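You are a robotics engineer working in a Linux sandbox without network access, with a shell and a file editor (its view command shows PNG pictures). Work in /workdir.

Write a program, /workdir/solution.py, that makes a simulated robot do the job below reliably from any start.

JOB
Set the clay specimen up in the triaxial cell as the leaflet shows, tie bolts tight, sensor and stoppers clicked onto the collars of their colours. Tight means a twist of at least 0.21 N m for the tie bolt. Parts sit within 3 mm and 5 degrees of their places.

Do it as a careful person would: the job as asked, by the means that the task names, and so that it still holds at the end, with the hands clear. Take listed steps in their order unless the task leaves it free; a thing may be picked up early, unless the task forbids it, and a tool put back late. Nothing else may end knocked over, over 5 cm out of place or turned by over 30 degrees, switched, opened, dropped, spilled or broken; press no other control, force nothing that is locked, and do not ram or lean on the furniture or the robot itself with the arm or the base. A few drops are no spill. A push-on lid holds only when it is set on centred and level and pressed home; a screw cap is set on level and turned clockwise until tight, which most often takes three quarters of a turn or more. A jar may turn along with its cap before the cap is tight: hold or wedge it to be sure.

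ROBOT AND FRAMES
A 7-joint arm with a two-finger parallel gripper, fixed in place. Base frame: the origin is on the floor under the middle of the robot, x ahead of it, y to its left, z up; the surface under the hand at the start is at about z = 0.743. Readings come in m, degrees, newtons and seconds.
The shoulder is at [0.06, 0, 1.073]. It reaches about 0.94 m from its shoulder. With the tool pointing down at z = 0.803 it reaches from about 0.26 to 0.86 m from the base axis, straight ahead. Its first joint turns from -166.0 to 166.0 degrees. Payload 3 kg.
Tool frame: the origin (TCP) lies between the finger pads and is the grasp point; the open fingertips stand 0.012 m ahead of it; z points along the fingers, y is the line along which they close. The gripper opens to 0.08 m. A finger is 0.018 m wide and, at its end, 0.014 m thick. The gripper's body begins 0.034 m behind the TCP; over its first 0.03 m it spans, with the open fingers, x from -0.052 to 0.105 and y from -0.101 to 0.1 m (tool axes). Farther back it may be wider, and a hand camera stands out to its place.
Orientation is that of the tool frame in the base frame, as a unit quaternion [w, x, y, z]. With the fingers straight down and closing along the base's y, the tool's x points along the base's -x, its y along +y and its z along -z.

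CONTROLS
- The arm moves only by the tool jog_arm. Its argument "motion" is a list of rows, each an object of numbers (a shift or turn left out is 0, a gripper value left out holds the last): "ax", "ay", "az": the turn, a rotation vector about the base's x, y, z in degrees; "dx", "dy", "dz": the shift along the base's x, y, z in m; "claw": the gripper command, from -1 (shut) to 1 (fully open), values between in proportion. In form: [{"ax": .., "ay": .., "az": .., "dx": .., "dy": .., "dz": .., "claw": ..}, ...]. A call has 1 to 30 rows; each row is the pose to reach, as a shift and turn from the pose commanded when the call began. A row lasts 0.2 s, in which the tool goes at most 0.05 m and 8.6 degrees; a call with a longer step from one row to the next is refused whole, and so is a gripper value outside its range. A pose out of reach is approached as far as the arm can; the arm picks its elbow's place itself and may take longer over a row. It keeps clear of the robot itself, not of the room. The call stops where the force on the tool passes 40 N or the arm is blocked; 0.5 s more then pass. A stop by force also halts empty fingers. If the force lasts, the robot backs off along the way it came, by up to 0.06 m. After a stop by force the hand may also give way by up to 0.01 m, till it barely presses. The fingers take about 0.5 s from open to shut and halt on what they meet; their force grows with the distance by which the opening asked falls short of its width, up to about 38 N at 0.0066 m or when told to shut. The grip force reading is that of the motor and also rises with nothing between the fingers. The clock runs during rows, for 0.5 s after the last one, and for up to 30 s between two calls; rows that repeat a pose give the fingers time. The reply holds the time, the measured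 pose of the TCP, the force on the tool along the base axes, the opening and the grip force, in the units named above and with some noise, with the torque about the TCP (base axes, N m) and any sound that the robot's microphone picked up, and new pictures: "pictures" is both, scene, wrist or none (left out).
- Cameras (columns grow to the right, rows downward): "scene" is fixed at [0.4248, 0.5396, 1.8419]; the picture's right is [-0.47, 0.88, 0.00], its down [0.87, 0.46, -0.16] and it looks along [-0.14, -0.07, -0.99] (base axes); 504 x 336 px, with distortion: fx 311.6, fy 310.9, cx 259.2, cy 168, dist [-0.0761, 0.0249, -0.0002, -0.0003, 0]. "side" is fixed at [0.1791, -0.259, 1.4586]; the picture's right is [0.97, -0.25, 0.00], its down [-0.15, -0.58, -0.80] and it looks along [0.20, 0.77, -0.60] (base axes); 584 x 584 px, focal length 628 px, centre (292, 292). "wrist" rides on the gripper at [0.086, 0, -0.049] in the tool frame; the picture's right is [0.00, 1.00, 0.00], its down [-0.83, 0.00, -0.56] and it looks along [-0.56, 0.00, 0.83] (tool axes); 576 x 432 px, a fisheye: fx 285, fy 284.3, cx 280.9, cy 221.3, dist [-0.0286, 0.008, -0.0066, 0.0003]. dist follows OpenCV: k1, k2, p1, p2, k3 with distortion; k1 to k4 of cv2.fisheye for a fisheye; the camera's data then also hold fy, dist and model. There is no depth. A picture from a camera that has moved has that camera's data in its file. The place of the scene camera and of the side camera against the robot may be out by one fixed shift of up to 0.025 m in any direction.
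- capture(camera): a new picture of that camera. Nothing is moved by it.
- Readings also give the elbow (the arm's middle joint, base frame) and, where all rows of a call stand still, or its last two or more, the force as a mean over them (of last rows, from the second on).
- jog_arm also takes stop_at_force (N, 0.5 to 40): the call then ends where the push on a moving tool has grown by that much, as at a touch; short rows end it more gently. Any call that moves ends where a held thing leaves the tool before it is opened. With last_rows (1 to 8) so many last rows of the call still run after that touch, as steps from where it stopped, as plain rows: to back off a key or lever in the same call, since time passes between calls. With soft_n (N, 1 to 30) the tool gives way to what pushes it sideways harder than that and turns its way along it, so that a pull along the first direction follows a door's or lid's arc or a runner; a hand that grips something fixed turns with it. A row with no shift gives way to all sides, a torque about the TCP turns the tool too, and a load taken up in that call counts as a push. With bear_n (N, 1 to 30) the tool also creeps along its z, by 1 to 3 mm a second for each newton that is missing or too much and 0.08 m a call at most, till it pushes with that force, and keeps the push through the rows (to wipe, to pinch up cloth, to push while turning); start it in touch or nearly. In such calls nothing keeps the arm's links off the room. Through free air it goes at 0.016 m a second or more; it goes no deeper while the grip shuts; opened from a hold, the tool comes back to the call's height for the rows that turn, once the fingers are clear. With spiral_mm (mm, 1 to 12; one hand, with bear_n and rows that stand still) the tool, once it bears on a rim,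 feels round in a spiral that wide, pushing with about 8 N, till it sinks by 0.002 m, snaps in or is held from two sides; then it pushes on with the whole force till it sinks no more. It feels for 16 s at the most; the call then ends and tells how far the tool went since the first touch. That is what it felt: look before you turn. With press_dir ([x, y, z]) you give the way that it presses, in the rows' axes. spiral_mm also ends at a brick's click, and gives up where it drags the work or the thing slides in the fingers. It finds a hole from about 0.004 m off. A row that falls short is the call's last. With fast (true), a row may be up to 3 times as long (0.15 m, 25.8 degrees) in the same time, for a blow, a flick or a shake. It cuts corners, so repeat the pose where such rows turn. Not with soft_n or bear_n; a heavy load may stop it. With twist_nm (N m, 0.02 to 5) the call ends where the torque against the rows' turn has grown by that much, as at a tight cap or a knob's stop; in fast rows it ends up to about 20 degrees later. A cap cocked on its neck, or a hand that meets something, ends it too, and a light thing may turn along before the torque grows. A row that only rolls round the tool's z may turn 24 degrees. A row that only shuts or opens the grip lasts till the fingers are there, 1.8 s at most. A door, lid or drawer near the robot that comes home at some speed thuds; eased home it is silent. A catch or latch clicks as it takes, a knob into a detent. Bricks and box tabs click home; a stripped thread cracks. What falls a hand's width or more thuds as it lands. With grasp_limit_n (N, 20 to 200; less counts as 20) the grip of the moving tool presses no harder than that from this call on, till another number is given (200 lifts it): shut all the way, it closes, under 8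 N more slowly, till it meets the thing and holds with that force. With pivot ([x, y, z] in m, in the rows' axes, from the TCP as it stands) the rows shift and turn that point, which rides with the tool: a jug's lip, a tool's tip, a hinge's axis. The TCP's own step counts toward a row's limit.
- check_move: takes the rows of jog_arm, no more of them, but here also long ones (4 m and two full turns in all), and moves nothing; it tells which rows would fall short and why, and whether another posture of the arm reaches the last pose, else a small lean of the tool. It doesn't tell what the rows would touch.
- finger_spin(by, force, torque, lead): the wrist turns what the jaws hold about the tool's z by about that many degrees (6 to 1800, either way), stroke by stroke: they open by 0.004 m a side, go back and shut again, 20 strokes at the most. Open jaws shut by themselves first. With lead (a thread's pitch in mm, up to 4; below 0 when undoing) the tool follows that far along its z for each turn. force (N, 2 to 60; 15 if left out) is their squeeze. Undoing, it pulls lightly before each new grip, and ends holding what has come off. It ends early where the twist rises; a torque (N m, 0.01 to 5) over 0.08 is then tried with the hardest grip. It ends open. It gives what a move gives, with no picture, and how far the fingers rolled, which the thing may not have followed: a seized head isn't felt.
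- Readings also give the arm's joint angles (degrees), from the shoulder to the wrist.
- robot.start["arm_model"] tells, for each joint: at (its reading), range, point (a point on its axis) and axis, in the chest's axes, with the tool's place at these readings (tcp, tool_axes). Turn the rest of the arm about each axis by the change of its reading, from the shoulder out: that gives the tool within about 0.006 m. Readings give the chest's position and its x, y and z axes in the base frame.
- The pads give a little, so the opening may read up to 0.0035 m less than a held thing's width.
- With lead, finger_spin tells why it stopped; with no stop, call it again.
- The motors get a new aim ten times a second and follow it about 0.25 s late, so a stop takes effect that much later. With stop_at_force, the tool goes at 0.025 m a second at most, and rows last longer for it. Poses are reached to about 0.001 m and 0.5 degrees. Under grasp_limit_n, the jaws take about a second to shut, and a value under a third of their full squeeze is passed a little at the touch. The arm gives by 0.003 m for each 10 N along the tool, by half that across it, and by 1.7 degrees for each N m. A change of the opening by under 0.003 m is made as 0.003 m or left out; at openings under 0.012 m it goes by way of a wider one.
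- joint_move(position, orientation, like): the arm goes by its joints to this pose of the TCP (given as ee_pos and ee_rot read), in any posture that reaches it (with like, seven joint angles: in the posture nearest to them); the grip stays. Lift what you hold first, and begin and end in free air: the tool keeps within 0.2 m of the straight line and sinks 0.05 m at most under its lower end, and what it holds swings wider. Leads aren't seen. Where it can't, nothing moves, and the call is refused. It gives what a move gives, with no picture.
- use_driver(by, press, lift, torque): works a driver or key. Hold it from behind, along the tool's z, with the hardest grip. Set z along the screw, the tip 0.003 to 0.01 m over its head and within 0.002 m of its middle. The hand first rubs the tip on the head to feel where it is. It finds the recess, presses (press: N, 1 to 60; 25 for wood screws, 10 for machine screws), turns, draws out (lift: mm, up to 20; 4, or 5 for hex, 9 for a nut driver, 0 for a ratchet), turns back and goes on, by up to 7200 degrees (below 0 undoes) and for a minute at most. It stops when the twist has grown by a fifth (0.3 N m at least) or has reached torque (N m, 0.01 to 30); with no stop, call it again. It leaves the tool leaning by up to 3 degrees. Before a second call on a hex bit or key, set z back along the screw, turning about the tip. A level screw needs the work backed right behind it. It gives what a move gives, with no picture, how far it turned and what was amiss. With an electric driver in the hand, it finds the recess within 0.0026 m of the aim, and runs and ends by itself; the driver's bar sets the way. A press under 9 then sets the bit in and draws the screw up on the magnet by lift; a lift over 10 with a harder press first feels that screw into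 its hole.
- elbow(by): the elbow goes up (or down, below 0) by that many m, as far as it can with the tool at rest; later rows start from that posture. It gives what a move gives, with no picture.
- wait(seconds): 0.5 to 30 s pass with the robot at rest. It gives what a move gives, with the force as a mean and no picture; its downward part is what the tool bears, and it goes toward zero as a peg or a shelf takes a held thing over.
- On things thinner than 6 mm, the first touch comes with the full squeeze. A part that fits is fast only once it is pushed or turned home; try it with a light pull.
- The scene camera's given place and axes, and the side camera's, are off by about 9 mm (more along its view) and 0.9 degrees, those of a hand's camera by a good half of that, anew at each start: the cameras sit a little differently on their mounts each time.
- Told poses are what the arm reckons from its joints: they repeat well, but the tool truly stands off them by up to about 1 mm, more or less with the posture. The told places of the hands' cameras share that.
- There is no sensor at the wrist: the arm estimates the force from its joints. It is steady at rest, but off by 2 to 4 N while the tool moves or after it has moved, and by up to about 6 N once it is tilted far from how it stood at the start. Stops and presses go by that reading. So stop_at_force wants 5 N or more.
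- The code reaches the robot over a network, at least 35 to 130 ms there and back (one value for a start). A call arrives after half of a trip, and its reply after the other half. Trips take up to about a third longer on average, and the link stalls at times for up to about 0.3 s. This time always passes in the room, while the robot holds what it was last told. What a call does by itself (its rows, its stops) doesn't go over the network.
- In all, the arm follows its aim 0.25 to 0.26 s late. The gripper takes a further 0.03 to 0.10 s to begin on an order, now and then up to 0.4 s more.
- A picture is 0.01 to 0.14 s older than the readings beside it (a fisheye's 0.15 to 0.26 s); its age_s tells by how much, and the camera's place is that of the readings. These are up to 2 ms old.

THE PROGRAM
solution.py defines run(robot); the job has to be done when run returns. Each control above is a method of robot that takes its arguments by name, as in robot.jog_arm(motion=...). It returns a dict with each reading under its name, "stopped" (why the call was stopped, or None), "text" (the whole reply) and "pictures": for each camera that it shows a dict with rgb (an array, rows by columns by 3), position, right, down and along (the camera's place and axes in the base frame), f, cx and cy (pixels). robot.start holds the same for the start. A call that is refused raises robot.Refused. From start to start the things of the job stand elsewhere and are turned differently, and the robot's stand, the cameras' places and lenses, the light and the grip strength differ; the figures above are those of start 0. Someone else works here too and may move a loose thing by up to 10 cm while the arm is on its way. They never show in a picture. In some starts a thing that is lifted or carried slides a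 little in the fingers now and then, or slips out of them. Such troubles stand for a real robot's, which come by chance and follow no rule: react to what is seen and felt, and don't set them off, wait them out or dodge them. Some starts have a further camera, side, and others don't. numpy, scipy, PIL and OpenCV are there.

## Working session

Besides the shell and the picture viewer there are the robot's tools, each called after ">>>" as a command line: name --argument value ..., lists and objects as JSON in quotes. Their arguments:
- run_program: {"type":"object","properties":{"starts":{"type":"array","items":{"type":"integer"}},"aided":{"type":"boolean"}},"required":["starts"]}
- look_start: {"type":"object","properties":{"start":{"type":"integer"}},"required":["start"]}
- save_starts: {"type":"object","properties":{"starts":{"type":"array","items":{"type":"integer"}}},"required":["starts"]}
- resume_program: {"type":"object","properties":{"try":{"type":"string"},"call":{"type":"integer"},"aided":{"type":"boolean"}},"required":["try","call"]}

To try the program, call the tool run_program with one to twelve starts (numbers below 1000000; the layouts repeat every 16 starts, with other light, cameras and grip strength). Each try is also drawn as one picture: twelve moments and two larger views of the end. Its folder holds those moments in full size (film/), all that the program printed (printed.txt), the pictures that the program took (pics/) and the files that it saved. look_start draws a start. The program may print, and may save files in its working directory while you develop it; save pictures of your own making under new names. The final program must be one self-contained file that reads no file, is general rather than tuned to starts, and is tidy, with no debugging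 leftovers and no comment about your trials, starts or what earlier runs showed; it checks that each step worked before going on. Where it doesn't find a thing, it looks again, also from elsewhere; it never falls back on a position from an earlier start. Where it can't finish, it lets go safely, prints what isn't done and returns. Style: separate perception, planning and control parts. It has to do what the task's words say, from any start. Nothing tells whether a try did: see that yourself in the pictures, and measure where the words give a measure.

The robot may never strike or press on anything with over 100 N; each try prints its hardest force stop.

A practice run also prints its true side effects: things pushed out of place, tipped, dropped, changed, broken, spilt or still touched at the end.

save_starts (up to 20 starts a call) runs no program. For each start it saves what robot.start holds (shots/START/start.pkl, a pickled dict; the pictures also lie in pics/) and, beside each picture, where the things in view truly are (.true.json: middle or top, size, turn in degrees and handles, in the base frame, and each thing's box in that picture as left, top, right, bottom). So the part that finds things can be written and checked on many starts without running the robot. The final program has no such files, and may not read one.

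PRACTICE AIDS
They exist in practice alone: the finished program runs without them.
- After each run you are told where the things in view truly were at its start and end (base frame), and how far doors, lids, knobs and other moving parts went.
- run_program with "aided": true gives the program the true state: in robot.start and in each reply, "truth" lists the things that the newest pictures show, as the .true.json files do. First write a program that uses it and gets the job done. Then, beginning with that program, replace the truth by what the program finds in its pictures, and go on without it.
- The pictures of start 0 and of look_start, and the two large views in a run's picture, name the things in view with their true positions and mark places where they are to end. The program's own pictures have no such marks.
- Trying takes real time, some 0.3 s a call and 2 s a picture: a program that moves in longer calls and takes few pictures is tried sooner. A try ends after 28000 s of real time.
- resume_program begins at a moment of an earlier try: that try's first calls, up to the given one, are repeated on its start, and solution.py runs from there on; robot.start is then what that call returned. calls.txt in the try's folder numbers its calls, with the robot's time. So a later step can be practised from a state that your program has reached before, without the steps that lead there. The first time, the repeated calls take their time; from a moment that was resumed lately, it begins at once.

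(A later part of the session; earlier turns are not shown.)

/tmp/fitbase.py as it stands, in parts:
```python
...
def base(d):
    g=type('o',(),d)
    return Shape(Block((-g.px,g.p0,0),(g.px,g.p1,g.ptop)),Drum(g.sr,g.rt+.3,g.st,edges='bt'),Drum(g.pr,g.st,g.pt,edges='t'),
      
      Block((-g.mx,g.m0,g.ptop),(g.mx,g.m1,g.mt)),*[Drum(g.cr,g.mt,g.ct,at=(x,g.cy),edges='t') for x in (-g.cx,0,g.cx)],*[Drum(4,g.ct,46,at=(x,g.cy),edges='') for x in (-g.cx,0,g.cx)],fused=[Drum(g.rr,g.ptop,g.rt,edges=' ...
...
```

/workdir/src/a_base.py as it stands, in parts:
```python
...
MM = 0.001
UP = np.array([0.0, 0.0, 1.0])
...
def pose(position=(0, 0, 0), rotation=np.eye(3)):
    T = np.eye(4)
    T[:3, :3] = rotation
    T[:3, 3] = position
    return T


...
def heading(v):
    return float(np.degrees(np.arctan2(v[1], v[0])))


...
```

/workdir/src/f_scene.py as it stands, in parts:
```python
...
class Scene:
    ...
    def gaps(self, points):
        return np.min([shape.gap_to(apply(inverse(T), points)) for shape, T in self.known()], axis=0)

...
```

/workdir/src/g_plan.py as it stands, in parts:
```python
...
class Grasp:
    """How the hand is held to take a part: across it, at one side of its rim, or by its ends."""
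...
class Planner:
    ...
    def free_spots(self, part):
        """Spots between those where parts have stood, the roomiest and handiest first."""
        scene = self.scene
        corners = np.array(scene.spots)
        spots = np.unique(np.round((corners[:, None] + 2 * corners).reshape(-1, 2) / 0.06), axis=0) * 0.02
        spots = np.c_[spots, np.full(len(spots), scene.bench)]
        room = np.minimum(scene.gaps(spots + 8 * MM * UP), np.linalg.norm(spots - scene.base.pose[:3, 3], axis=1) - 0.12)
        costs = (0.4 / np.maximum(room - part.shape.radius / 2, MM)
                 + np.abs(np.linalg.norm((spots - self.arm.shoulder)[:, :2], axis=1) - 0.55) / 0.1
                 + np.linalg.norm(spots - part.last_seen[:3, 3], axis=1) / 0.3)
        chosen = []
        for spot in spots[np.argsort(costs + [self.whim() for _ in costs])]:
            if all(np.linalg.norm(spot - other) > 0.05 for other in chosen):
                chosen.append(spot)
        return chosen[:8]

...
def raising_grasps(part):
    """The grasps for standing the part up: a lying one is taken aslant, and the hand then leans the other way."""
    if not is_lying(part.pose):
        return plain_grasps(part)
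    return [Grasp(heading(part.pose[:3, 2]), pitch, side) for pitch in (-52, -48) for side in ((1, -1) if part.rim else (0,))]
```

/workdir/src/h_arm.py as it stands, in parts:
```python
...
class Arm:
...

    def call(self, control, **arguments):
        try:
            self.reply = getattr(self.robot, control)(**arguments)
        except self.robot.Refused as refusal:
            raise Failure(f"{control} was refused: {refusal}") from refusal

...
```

```bash
cd /workdir && cat src/c_parts.py src/e_fit.py rec.py rep.py
```

```text
# The cell base's frame: origin on the bench under the pedestal, y away from the collars.
LUG_ANGLES = (90, 210, 330)
LUGS = [62 * direction(angle)[:2] for angle in LUG_ANGLES]
COLLARS = [(-50, -101.9), (0, -101.9), (50, -101.9)]

BASE = Shape(
    Block((-79, -124, 0), (79, 81.7, 11)),
    Drum(44.2, 30.3, 33.3, edges="bt"),
    Drum(19, 33.3, 44, edges="t"),
    Block((-69.3, -117.4, 11), (69.3, -86.2, 29), colour="brass"),
    *[Drum(13, 29, 30.3, at, edges="t") for at in COLLARS],
    *[Drum(4.2, 30.3, 46, at, edges="") for at in COLLARS],
    fused=[Drum(54.8, 11, 30, bore=45, colour="blue", edges="ts")]
    + [Drum(12.3, 11, 30, at, edges="ts") for at in LUGS])
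DISC = Shape(Drum(18.8, 0.2, 6))
SPECIMEN = Shape(Drum(18.9, 0.2, 75.8, colour="clay"))
PLATEN = Shape(Drum(18.7, 0.2, 15.8, colour="brass"))
WALL = Shape(Drum(50, 0, 130, bore=44.8, edges="btsi"), clear=True)
HEAD = Shape(
    Drum(16.8, 15.5, 41.8, bore=8.3, edges="ts"),
    fused=[Drum(54.8, 4, 15.2, bore=20, colour="blue")]
    + [Drum(12.3, 4, 15.2, at, bore=6, colour="blue") for at in LUGS])
BOLT = Shape(
    Drum(3.8, 1, 21, edges="bts", weight=8),
    Drum(3.7, 21, 152.6, edges="s"),
    Drum(8.5, 152.6, 160.4, edges="b"),
    Drum(13.8, 160.4, 175, colour="black", edges="bs"),
    Drum(13.3, 175, 175.9, edges="t"))
PISTON = Shape(Drum(6, 0, 75.5, edges="bs"), Drum(11.9, 75.5, 89, bore=4.8, edges="btsi"))
BALL = Shape(Sphere(7.9))


def plug(length, colour):
    """A stopper or the sensor: a steel socket, mouth down, under a coloured cap."""
    return Shape(Drum(9.9, 0.2, 15.7, edges="bs"), Drum(10.9, 15.7, length - 2, colour=colour, edges="bs"),
                 Drum(9.1, length - 2, length - 0.2, edges="t"))


# The holder's frame: origin on the bench under its board, y toward the bolts.
HOLDER_DISCS = [(-85.5, -28.5, 22), (-10.5, -28.5, 22)]
HOLDER_BOLTS = [(-60.5, 34.5, 10), (-0.5, 34.5, 10), (59.5, 34.5, 10)]
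HOLDER_BALL = (60, -28.5, 24.5)
HOLDER = Shape(
    Block((-135, -60, 0), (135, 60, 10)),
    Block((-121, 14, 10), (83.5, 54, 45.3)),
    Drum(5.7, 44, 45.5, (-106, 34), edges="t"),
    Drum(8.5, 10, 27, HOLDER_BALL[:2], edges="s"),
    *[Drum(10, 10, 21.5, place[:2], edges="") for place in HOLDER_DISCS])

# The leaflet's frame: origin on the bench under the middle of its lower edge, y toward its back.
LEAFLET = Shape(Easel((-210, 0, 5), (210, 193, 264), back=149))


def fingers(gap):
    """The two fingers in the tool frame."""
    half = gap / MM / 2
    steps = [((-9, 0, -7), (9, 15, 12)), ((-10, 6, -18), (10, 23, -7)), ((-10.5, 7, -34), (10.5, 27, -18))]
    return [Block((x0, y, z0), (x1, y + y1 - y0, z1))
            for (x0, y0, z0), (x1, y1, z1) in steps for y in (half + y0, -half - y1)]


PALM = [Block((-22, -102, -60), (22, 102, -34)), Block((-30, -104, -108), (30, 104, -60))]
WRIST = [
    Block((-52, -30, -110), (-22, 30, -45.5)),
    Block((22, -22, -110), (97, 22, -43)),
    Block((97, -22, -105), (116, 22, -58)),
    Block((-28, -100, -155), (28, 100, -108)),
    Drum(48, -290, -100)]
OPEN_PADS = Shape(Lines(*[np.array(path) * (1, side, 1) + (0, 0.3, 0) for side in (1, -1) for path in (
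    [(8.8, 41, 10.2), (8.8, 49.2, 10.2), (8.8, 49.5, -4.85)],
    [(8.8, 41, -4.85), (8.8, 48.5, -4.85), (-8.8, 48.5, -4.85), (-8.8, 41, -4.85)])]))


FIXED = 1e-4
ON_BENCH = (20, 20, FIXED, FIXED, FIXED, 10)  # slack of a fit: shifts in mm, then turns
LEANING = (5, 5, FIXED, 2, 2, FIXED)
ANY_WAY = (5, 5, 5, 3, 3, 10)


def fit(shape, T, views, slack=ON_BENCH, reaches=(3, 2, 1.5, 1, 1), hidden_by=(), axes=None):
    """The pose near T at which the outline lies on the pictures' edges.

    The slack is given along the axes of the pose `axes`, and the shape turns about its origin.
    """
    axes = pose(T[:3, 3]) if axes is None else axes
    local = inverse(axes) @ T
    values = np.zeros(6)
    for reach in reaches:
        matches = [EdgeMatch(view, shape, axes @ nudged(local, values), reach, hidden_by) for view in views]

        def errors(trial):
            moved = axes @ nudged(local, trial)
            return np.concatenate([match.errors(moved) for match in matches])

        weights = np.concatenate([match.weights for match in matches])
        values = robust_solve(errors, values, weights, slack, reach)
    return axes @ nudged(local, values)


def colour_scores(shape, T, shifts, view):
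    """How well the shape's colours show, for each shift of it."""
    scores = [sample(view.colours[solid.colour], view.project(apply(T, solid.core()) + shifts[:, None])).mean(1)
              for solid in shape.solids if solid.colour]
    return np.mean(scores, axis=0) if scores else np.ones(len(shifts))


def match_scores(shape, T, shifts, views, hidden_by=(), spacing=4.0):
    """How well the pictures bear out the shape at T (0 to 1), for each shift of it."""
    edge, colour, total = np.zeros(len(shifts)), np.zeros(len(shifts)), 1e-9
    for view in views:
        points, tangents = shape.outline(apply(inverse(T), view.eye), spacing * view.pixel_size(T[:3, 3]))
        points, tangents = apply(T, points), tangents @ T[:3, :3].T
        seen = view.shows(points, hidden_by)
        if seen.mean() < 0.25:
            continue
        points, tangents = points[seen], tangents[seen]
        nx, ny = view.normals(points, tangents)[1].T
        weights = 1 - (unit(points - view.eye) * tangents).sum(1) ** 2  # foreshortened edges count less
        found = sample(view.edges, view.project(points + shifts[:, None]))
        edge += found[..., 0] @ (weights * (nx * nx - ny * ny)) + found[..., 1] @ (weights * 2 * nx * ny)
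        colour += colour_scores(shape, T, shifts, view) * weights.sum()
        total += weights.sum()
    return edge / total * (0.3 + 0.7 * ramp(colour / total, 0.05, 0.5))


def match_score(shape, T, views, hidden_by=()):
    return float(match_scores(shape, T, np.zeros((1, 3)), views, hidden_by, spacing=2.5)[0])


def steps_about_zero(reach, step):
    return np.arange(-round(reach / step), round(reach / step) + 1) * step


def square_of_shifts(reach, step):
    return grid(steps_about_zero(reach, step), steps_about_zero(reach, step), [0.0])


def best_match(shape, poses, shifts, views, hidden_by=()):
    """The best of the poses under all the shifts, as (score, pose)."""
    results = []
    for T in poses:
        scores = match_scores(shape, T, shifts, views, hidden_by)
        results.append((float(scores.max()), shifted(T, shifts[scores.argmax()])))
    return max(results, key=lambda result: result[0])


def find_base(view, bench):
    """The cell base in one picture: a blue ring round a steel middle, as (score, pose)."""
    places = grid(np.arange(-1.0, 1.0, 0.006), np.arange(-1.0, 1.0, 0.006), [bench + 30 * MM])
    places = places[(np.linalg.norm(places[:, :2], axis=1) < 1.0) & view.shows(places)]
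    spokes = np.array([direction(angle) for angle in range(0, 360, 30)])
    ring, middle = (sample(view.colours["blue"], view.project(places[:, None] + radius * spokes)).mean(1)
                    for radius in (50 * MM, 30 * MM))
    merit, results = ring - middle, []
    for _ in range(3):
        centre = places[merit.argmax()]
        merit[np.linalg.norm(places - centre, axis=1) < 0.05] = -1
        poses = [pose(centre - 30 * MM * UP, turn(z=yaw)) for yaw in range(0, 360, 3)]
        _, T = best_match(BASE, poses, square_of_shifts(0.009, 0.003), [view])
        T = fit(BASE, T, [view], slack=(20, 20, 5, FIXED, FIXED, 10))
        results.append((match_score(BASE, T, [view]), T))
    return max(results, key=lambda result: result[0])


def calibrate(views, base, correction, reaches, mount=None):
    """How the hand's camera truly sits, and the base's pose, from views of the base.

    With the camera's told mount, the pads of the open fingers count as well.
    """
    values = np.r_[np.zeros(6), correction[:3, 3] / MM, turn_vector(correction[:3, :3])]
    slack = (30, 30, 30, FIXED, FIXED, 10, 8, 8, 15, 1, 1, 1)
    tools = [] if mount is None else [view.told @ inverse(mount) for view in views]

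    def adopt(trial):
        change = pose(trial[6:9] * MM, turn(*trial[9:]))
        for view in views:
            view.pose = view.told @ change
        return change, nudged(base, trial)

    for reach in reaches:
        T = adopt(values)[1]
        on_base = [EdgeMatch(view, BASE, T, reach) for view in views]
        on_pads = [EdgeMatch(view, OPEN_PADS, tool, reach) for view, tool in zip(views, tools)]

        def errors(trial):
            moved = adopt(trial)[1]
            return np.concatenate([match.errors(moved) for match in on_base]
                                  + [match.errors(tool) for match, tool in zip(on_pads, tools)])

        weights = np.concatenate([match.weights for match in on_base] + [0.3 * match.weights for match in on_pads])
        values = robust_solve(errors, values, weights, slack, reach)
    return adopt(values)


def best_views(views, point, count):
    """The views that show the point from nearest by."""
    showing = [view for view in views if view.shows(point[None])[0]]
    return sorted(showing, key=lambda view: view.pixel_size(point))[:count]


def share_shown(shape, T, view, hidden_by):
    points, _ = shape.outline(apply(inverse(T), view.eye), 3 * MM)
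    return view.shows(apply(T, points), hidden_by).mean()


def candidates(shape, rests, places, views, hidden_by=(), count=4, slack=ON_BENCH):
    """The likeliest poses of a shape that rests at one of the places, as (score, pose), best first.

    A rest is a pose over a place, with the shape's coloured body above that place.
    """
    coloured = [solid for solid in shape.solids if solid.colour]
    if coloured:
        cores = [apply(rest, coloured[0].core()) for rest in rests]
        probes = np.unique(np.round([core.mean(0) + 0.7 * (core[0] - core.mean(0)) for core in cores], 2), axis=0)
        shown = [sample(view.colours[coloured[0].colour], view.project(places[:, None] + probes[:8])).mean(1)
                 for view in views]
        places = places[np.sort(shown, axis=0)[-min(2, len(views))] > 0.4]
    tiles = np.unique(np.floor(places[:, :2] / 0.06), axis=0, return_inverse=True)[1].ravel()
    rough = []
    for tile in np.unique(tiles):
        here = places[tiles == tile]
        centre = here.mean(0)
        near = best_views(views, centre + 0.03 * UP, 4)
        rough.append(best_match(shape, [shifted(rest, centre) for rest in rests], here - centre, near, hidden_by))
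    results, tried = [], []
    for _, T in sorted(rough, key=lambda result: -result[0]):
        place = T[:3, 3] - next(rest for rest in rests if np.allclose(rest[:3, :3], T[:3, :3]))[:3, 3]
        if len(results) < count and all(np.linalg.norm(place - other) > 0.02 for other in tried):
            tried.append(place)
            near = best_views(views, place + 0.03 * UP, 6) or views
            _, T = best_match(shape, [shifted(rest, place) for rest in rests], square_of_shifts(0.006, 0.0015),
                              near, hidden_by)
            T = fit(shape, T, near, slack, hidden_by=hidden_by)
            evidence = sum(share_shown(shape, T, view, hidden_by) for view in near)
            results.append((match_score(shape, T, near, hidden_by) * min(evidence / 2, 1.0), T))
    return sorted(results, key=lambda result: -result[0])


def find_moved(shape, before, views):
    """A large thing that has been shifted and turned a little, as (score, pose)."""
    poses = [before @ pose(rotation=turn(z=yaw)) for yaw in steps_about_zero(40, 2)]
    _, T = best_match(shape, poses, square_of_shifts(0.12, 0.003), best_views(views, before[:3, 3], 2) or views)
    T = fit(shape, T, views, reaches=(5, 3, 2, 1.5, 1))
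    return match_score(shape, T, views), T


def find_leaflet(views, base):
    """The leaflet on its stand behind the base, as (score, pose)."""
    poses = [base @ pose((0, 0.15, 0), turn(z=yaw)) for yaw in np.arange(-12, 13, 1.5)]
    _, T = best_match(LEAFLET, poses, square_of_shifts(0.25, 0.005), best_views(views, poses[0][:3, 3], 3))
    T = fit(LEAFLET, T, views, reaches=(5, 3, 2, 1.5, 1))
    return match_score(LEAFLET, T, views), T


def find_holder(places, views, hidden_by):
    """The parts holder, from the bolts that stand in it, as (score, pose)."""
    results = [(0.0, None)]
    for _, bolt in candidates(BOLT, [pose(10 * MM * UP)], places, views, hidden_by, slack=LEANING):
        foot = bolt[:3, 3]
        poses = [pose(foot, turn(z=yaw)) @ pose(-MM * np.array(place))
                 for yaw in range(0, 360, 2) for place in HOLDER_BOLTS]
        near = best_views(views, foot, 3) or views
        _, T = best_match(HOLDER, poses, square_of_shifts(0.002, 0.002), near, hidden_by)
        T = fit(HOLDER, T, views, hidden_by=hidden_by)
        results.append((match_score(HOLDER, T, near, hidden_by), T))
    return max(results, key=lambda result: result[0])




# ---- development recorder ----
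import pickle as _pk, time as _tm, traceback as _tb
class _Rec:
    def __init__(s,robot):
        s._r=robot; s.Refused=robot.Refused; s.start=robot.start; s._f=open('log.pkl','wb'); s._n=0; s._w('start',{},robot.start)
    def _w(s,name,kw,r):
        if isinstance(r,dict):
            r=dict(r)
            if r.get('pictures'):
                r['pictures']={c:dict(p,rgb=cv2.imencode('.png',p['rgb'],[cv2.IMWRITE_PNG_COMPRESSION,1])[1]) for c,p in r['pictures'].items()}
        _pk.dump((name,kw,r),s._f); s._f.flush()
    def __getattr__(s,name):
        f=getattr(s._r,name)
        def call(**kw):
            try: r=f(**kw)
            except s.Refused as e:
                s._w(name,kw,str(e)); raise
            s._w(name,kw,r); return r
        return call
_R=[None]
def note(kind,name,T,*rest):
    _R[0]._w('note',{},(kind,name,T,rest,_tm.process_time()))
_run=run
def run(robot):
    t=_tm.time(); c=_tm.process_time()
    _R[0]=_Rec(robot)
    try: _run(_R[0])
    finally: print('real',round(_tm.time()-t),'cpu',round(_tm.process_time()-c))
def _dump(j):
    S=j.scene; l=lambda T:None if T is None else np.asarray(T).tolist()
    return dict(things={t.name:(l(t.pose),getattr(t.carrier,'name',None),l(getattr(t,'seat',None)),l(t.last_seen),getattr(t,'seated',False)) for t in S.things},mount=l(S.told_mount),C=l(S.correction),held=S.held and S.held.name,grip=l(S.grip),
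      spots=l(S.spots),torques=list(j.torques.values()),bench=float(S.bench))
def _restore(j,st):
    S=j.scene; N={t.name:t for t in S.things}; a=lambda T:None if T is None else np.array(T)
    for n,(T,c,seat,*more) in st['things'].items():
        N[n].pose=a(T); N[n].carrier=N.get(c)
        if more: N[n].last_seen=a(more[0])
        if isinstance(N[n],Part):
            if more: N[n].seated=more[1]
            if N[n].seat is None: N[n].seat=seat
    S.told_mounts=[a(st['mount'])]*50; S.correction=a(st['C']); S.held=N.get(st['held']); S.grip=a(st['grip'])
    S.spots=[a(x) for x in st.get('spots',[])]; S.bench=st.get('bench') or S.base.pose[2,3]
    j.torques=dict(zip(j.torques,st.get('torques',[0,0,0])))
    return N
if 'STATE' in globals():
    _init=Job.__init__
    def _i(s,robot):
        if not robot.start.get('pictures'): robot.start['pictures']=robot.capture(camera='wrist')['pictures']
        _init(s,robot); _restore(s,STATE)
    Job.__init__=_i
import sys
from dv import *
exec(open('src/a_base.py').read())
np.set_printoptions(suppress=True,linewidth=200,precision=2)
MID={'porous disc':3.15,'clay specimen':38,'top platen':8,'cell wall':65,'cell head':21,'tie bolt':88,'loading piston':44.5,'steel ball':8,'blue stopper':19,'red stopper':19,'pressure sensor':26}
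def tname(n): return next((k for k in list(MID)+['cell base','parts holder'] if k in n),n)
def report(d,flt=None):
    L=load(d); cur=[]; n=0; t=0
    for k,kw,r in L:
        if k!='note':
            n+=k!='start'
            if isinstance(r,dict):
                t=r.get('time_s',t)
                if r.get('pictures') and r.get('truth'): cur=r['truth']
                if r.get('stopped') and 'stop_at_force' not in kw: print(n,'   STOP',k,r['stopped'][:150])
            else: print(n,'   REFUSED',k,r[:200])
            continue
        kind,name,T,rest,cpu=r; s=''
        if kind=='step': rest=()
        if flt and not any(f in name or f==kind for f in flt): continue
        if T is not None:
            tn=tname(name); c=apply(T,[0,-.021,.023] if tn=='cell base' else [0,0,MID.get(tn,22.5)*MM])
            xs=[x for x in cur if x['name']==tn]
            if xs:
                x=min(xs,key=lambda x:np.linalg.norm(c-x['centre'])); tc=np.array(x['centre'])
                if tn=='cell head': tc=tc-0.0095*direction(x['yaw']+90)
                s='err %s tilt %.1f/%s'%(((c-tc)/MM).round(1),tilt(T),x['tilt'])
                if tn in('cell head','cell base'): s+=' yaw %.1f'%wrap(heading(T[:3,0])-x['yaw'],120)
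        o=[]
        for x in rest:
            if isinstance(x,np.ndarray) and x.shape==(4,4): o.append('moved %s %.1f'%(((T[:3,3]-x[:3,3])/MM).round(1),angle_between(T[:3,2],x[:3,2])))
            elif isinstance(x,float): o.append('%.3g'%x)
            else: o.append(str(x)[:110])
        print(n,'t%d c%d'%(t,cpu),kind,name,s,*o)
if __name__=='__main__':
    a=sys.argv[1].split(':')
    for d in runs(int(a[0])):
        if len(a)==1 or d.split('start')[1] in a[1].split(','): print('==',d); report(d,sys.argv[2:])
```

```bash
cd /workdir && python3 - <<'E'
s=open('src/h_arm.py').read()
s=s.replace('''    def call(self, control''','''    def holds(self, width):
        """Whether the shut fingers have halted on something about that wide."""
        return max(width - 5 * MM, 1.2 * MM) < self.gap < width + 4 * MM

    def call(self, control''')
open('src/h_arm.py','w').write(s)
s=open('src/g_plan.py').read()
s=s.replace('''        room = np.minimum(scene.gaps(spots + 8 * MM * UP), np.linalg.norm(spots - scene.base.pose[:3, 3], axis=1) - 0.12)
''','''        off_cell = np.linalg.norm(spots - scene.base.pose[:3, 3], axis=1) - 0.12
        room = np.minimum(scene.gaps(spots + 8 * MM * UP), off_cell)
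''')
s=s.replace('''    return [Grasp(heading(part.pose[:3, 2]), pitch, side) for pitch in (-52, -48) for side in ((1, -1) if part.rim else (0,))]
''','''    sides = (1, -1) if part.rim else (0,)
    return [Grasp(heading(part.pose[:3, 2]), pitch, side) for pitch in (-52, -48) for side in sides]
''')
open('src/g_plan.py','w').write(s)
E
./mk.sh; python3 /tmp/lint.py; ./mk.sh rec.py; mkdir -p old/v2; cp src/* old/v2/; cat src/a_base.py src/d_view.py
```

```text
undefined note 970
undefined note 994
undefined note 1007
undefined note 1077
undefined note 1086
undefined note 1097
undefined note 1109
undefined note 1130
undefined note 1828
undefined note 1833
undefined note 1914
undefined note 1931
undefined note 1878
undefined note 1898
undefined note 1952
undefined note 1979
undefined note 1065
undefined note 1892
undefined _dump 1979
undefined note 1986
"""Sets a clay specimen up in a triaxial cell, in the order that the leaflet shows.

Sections: geometry, the parts' shapes, perception, planning, control, the job.
Lengths are in metres and angles in degrees; a pose is a 4 x 4 matrix in the base frame.
"""
import collections
import contextlib
import functools
import heapq
import itertools
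from dataclasses import dataclass, field

import cv2
import numpy as np
from scipy import ndimage
from scipy.spatial.transform import Rotation

MM = 0.001
UP = np.array([0.0, 0.0, 1.0])


class Failure(Exception):
    """A step could not be done."""


# ======================================================================================
# Geometry
# ======================================================================================

def pose(position=(0, 0, 0), rotation=np.eye(3)):
    T = np.eye(4)
    T[:3, :3] = rotation
    T[:3, 3] = position
    return T


def turn(x=0.0, y=0.0, z=0.0):
    """The rotation matrix of a rotation vector."""
    return cv2.Rodrigues(np.radians([float(x), float(y), float(z)]))[0]


def turn_vector(R):
    return Rotation.from_matrix(R).as_rotvec(degrees=True)


def inverse(T):
    return pose(-T[:3, :3].T @ T[:3, 3], T[:3, :3].T)


def apply(T, points):
    return np.asarray(points, float) @ T[:3, :3].T + T[:3, 3]


def shifted(T, shift):
    return pose(T[:3, 3] + shift, T[:3, :3])


def raised(T, by):
    return shifted(T, by * UP)


def turned_about(T, point, R):
    return pose(point - R @ point, R) @ T


def at_height(T, z):
    return raised(T, z - T[2, 3])


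def unit(v):
    return v / (np.linalg.norm(v, axis=-1, keepdims=True) + 1e-12)


def heading(v):
    return float(np.degrees(np.arctan2(v[1], v[0])))


def direction(angle):
    return turn(z=angle)[:, 0]


def wrap(angle, period=360.0):
    return (angle + period / 2) % period - period / 2


def angle_between(a, b):
    return float(np.degrees(np.arctan2(np.linalg.norm(np.cross(a, b)), np.dot(a, b))))


def aligning(a, b):
    """The smallest rotation that takes direction a to direction b."""
    return turn(*(unit(np.cross(a, b)) * angle_between(a, b)))


def tilt(T):
    return angle_between(T[:3, 2], UP)


def is_lying(T):
    return 45 < tilt(T) < 135


def distance(A, B):
    return float(np.linalg.norm(A[:3, 3] - B[:3, 3]))


def flat_distance(A, B):
    return float(np.linalg.norm(A[:2, 3] - B[:2, 3]))


def between(A, B, share):
    w = turn_vector(B[:3, :3] @ A[:3, :3].T)
    return pose(A[:3, 3] + share * (B[:3, 3] - A[:3, 3]), turn(*(share * w)) @ A[:3, :3])


def hand_rotation(yaw, pitch=0.0):
    """Fingers down and the camera looking toward yaw; pitch swings the fingers that way."""
    return turn(z=yaw) @ turn(y=180.0 - pitch)


# ======================================================================================
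# Perception
# ======================================================================================

FAINT_EDGE = 0.04  # a relative change of colour per pixel that the grain can make too
OPPONENTS = np.array([[0.58, 0.58, 0.58], [1.2, -1.2, 0], [0.7, 0.7, -1.4]], np.float32).T  # hue counts more


def sample(image, pixels):
    """Bilinear samples of an image at any array of pixels; zero outside of it."""
    flat = np.asarray(pixels, np.float32).reshape(-1, 2)
    width = 1024
    padded = np.vstack([flat, np.zeros((width - len(flat) % width, 2), np.float32)])
    values = cv2.remap(image, padded.reshape(-1, width, 2), None, cv2.INTER_LINEAR)
    return values.reshape((-1,) + image.shape[2:])[:len(flat)].reshape(pixels.shape[:-1] + image.shape[2:])


def ramp(value, low, high):
    return np.clip((value - low) / (high - low), 0, 1)


def edge_directions(rgb):
    """For each pixel the doubled angle of its edge as a vector, near zero where no edge is."""
    image = np.log(cv2.GaussianBlur(rgb, (0, 0), 0.6) + 20) @ OPPONENTS
    gx, gy = (cv2.Sobel(image, cv2.CV_32F, *order, scale=1 / 8) for order in ((1, 0), (0, 1)))
    xx, yy, xy = (cv2.GaussianBlur(g.sum(2), (0, 0), 1.0) for g in (gx * gx, gy * gy, gx * gy))
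    return np.dstack([xx - yy, 2 * xy]) / (xx + yy + 2 * np.median(xx + yy))[..., None]


def colour_maps(rgb, valid):
    """For each colour of the parts, how much each pixel looks like it (0 to 1)."""
    usual = np.median(rgb[valid > 0], axis=0)
    r, g, b = np.moveaxis(np.log(rgb + 4) - 0.5 * np.log(usual / usual.mean()), 2, 0)
    light = rgb.mean(2) / usual.mean()
    maps = {
        "blue": ramp(b - r, 0.25, 0.6) * ramp(b - g, 0.05, 0.2),
        "red": ramp(r - g, 0.45, 0.65) * ramp(g - b, 0.6, 0.4),
        "clay": ramp(r - g, 0.1, 0.22) * ramp(r - g, 0.65, 0.52) * ramp(g - b, -0.06, 0.04) * ramp(light, 1.05, 0.85),
        "brass": np.maximum(ramp(g - b, 0.25, 0.42) * ramp(r - g, -0.05, 0.1), ramp(light, 1.4, 1.7)),
        "black": ramp(light, 0.85, 0.65) * ramp(np.abs(r - b + 0.04), 0.35, 0.2),
    }
    return {name: (value * valid).astype(np.float32) for name, value in maps.items()}


def is_hidden(points, eye, things):
    """Which points have one of the things, given as (shape, pose), between them and the eye."""
    hidden = np.zeros(len(points), bool)
    rays = unit(points - eye)
    for shape, T in things:
        near = np.linalg.norm(np.cross(rays, apply(T, shape.middle) - eye), axis=1) < shape.radius + MM
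        if near.any():
            back = inverse(T)
            hidden[near] |= shape.hides(apply(back, points[near]), apply(back, eye), MM)
    return hidden


class View:
    """A picture with its camera. `cover` lists what hides a share of it, as (shape, pose)."""

    def __init__(self, picture):
        axes = np.array([picture["right"], picture["down"], picture["along"]], float).T
        self.told = pose(picture["position"], Rotation.from_matrix(axes).as_matrix())
        self.pose = self.told
        self.focal = np.array([picture["f"], picture.get("fy", picture["f"])])
        self.centre = np.array([picture["cx"], picture["cy"]])
        self.lens = np.array(picture.get("dist", np.zeros(5)), float)
        self.fisheye = picture.get("model") == "fisheye"
        self.tool, self.cover = None, []
        rgb = np.asarray(picture["rgb"], np.float32)
        self.rgb = cv2.GaussianBlur(rgb, (0, 0), 0.7)
        self.valid = self.lit_area(rgb)
        self.edges = edge_directions(self.rgb) * self.valid[..., None]
        self.colours = colour_maps(self.rgb, self.valid)

    def lit_area(self, rgb):
        """1 where the lens draws the room, 0 in the black corners and at the border."""
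        labels, _ = ndimage.label(cv2.blur(rgb.max(2), (5, 5)) < 12)
        corners = labels[[0, 0, -1, -1], [0, -1, 0, -1]]
        lit = ~np.isin(labels, corners[corners > 0])
        return ndimage.binary_erosion(lit, iterations=8).astype(np.float32)

    @property
    def eye(self):
        return self.pose[:3, 3]

    def pixels(self, local):
        """Pixels of points given in the camera's axes."""
        x, y, z, k = local[..., 0], local[..., 1], local[..., 2], self.lens
        r = np.hypot(x, y) + 1e-9
        if self.fisheye:
            angle = np.minimum(np.arctan2(r, z), 1.5)
            t = angle * angle
            scale = angle * (1 + t * (k[0] + t * (k[1] + t * (k[2] + t * k[3])))) / r
        else:
            z = np.maximum(z, 0.4 * r)
            t = (r / z) ** 2
            scale = (1 + t * (k[0] + t * (k[1] + t * k[4]))) / z
        return local[..., :2] * scale[..., None] * self.focal + self.centre

    def project(self, points):
        return self.pixels(apply(inverse(self.pose), points))

    def shows(self, points, hidden_by=()):
        """Which points lie in the picture with nothing in front of them."""
        inside = sample(self.valid, self.project(points)) > 0.99
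        return inside & ~is_hidden(points, self.eye, list(self.cover) + list(hidden_by))

    def pixel_size(self, point):
        return float(np.linalg.norm(point - self.eye) / self.focal[0])

    def normals(self, points, tangents):
        """The pixels of edge points, and the directions across the edge there."""
        pixels = self.project(points)
        along = unit(self.project(points + 1e-4 * tangents) - pixels)
        return pixels, np.stack([along[..., 1], -along[..., 0]], -1)

    def nearest_edges(self, pixels, normals, reach):
        """How far along each normal the likeliest edge lies, and its weight from 0 to 1."""
        steps = np.arange(-np.ceil(2 * reach) - 1.5, np.ceil(2 * reach) + 1.6, 0.5)
        along = np.stack([-normals[:, 1], normals[:, 0]], -1)
        across = pixels[:, None] + steps[:, None] * normals[:, None]
        profile = np.mean([sample(self.rgb, across + t * along[:, None]) for t in (-1.5, 0, 1.5)], axis=0)
        slope = np.linalg.norm((profile[:, 2:] - profile[:, :-2]) @ OPPONENTS, axis=2)
        slope /= profile.mean((1, 2))[:, None] + 20
        before, here, after = slope[:, :-2], slope[:, 1:-1], slope[:, 2:]
        merit = ((here >= before) & (here > after)) * np.sqrt(here) * here ** 2 / (here ** 2 + FAINT_EDGE ** 2)
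        merit *= np.exp(-0.5 * (steps[2:-2] / reach) ** 2)
        best = np.arange(len(pixels)), merit.argmax(1)
        curve = np.minimum(before[best] - 2 * here[best] + after[best], -1e-9)
        offsets = steps[2:-2][best[1]] + np.clip(0.25 * (before[best] - after[best]) / curve, -0.5, 0.5)
        return offsets, (merit[best] > 0) * here[best] ** 2 / (here[best] ** 2 + FAINT_EDGE ** 2)


class EdgeMatch:
    """A shape's outline in one view, tied to the edges found near it."""

    def __init__(self, view, shape, T, reach, hidden_by=()):
        spacing = 2.5 * view.pixel_size(T[:3, 3])
        points, tangents = shape.outline(apply(inverse(T), view.eye), spacing)
        seen = view.shows(apply(T, points), hidden_by) | (shape is OPEN_PADS)
        self.view, self.points, self.share = view, points[seen], seen.mean()
        pixels, self.normals = view.normals(apply(T, self.points), tangents[seen] @ T[:3, :3].T)
        self.offsets, self.weights = view.nearest_edges(pixels, self.normals, reach)
        self.found = pixels + self.offsets[:, None] * self.normals

    def errors(self, T):
        return ((self.view.project(apply(T, self.points)) - self.found) * self.normals).sum(1)


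def robust_solve(errors, values, weights, slack, scale):
    """Gauss-Newton steps on pixel errors, outliers set aside; slack bounds each value loosely."""
    base = errors(values)
    J = np.array([errors(values + 0.02 * e) - base for e in np.eye(len(values))]).T / 0.02
    prior = np.diag(1 / np.square(slack))
    step = np.zeros(len(values))
    for _ in range(4):
        w = weights / (1 + ((base + J @ step) / scale) ** 2) ** 2
        step = -np.linalg.solve(J.T @ (J * w[:, None]) + prior, J.T @ (w * base) + prior @ values)
    return values + step


def nudged(T, values, about=None):
    """T shifted by values[:3] (mm) and turned by values[3:] about a point (its origin)."""
    about = T[:3, 3] if about is None else about
    R = turn(*values[3:6])
    return pose(about + values[:3] * MM - R @ about, R) @ T
```

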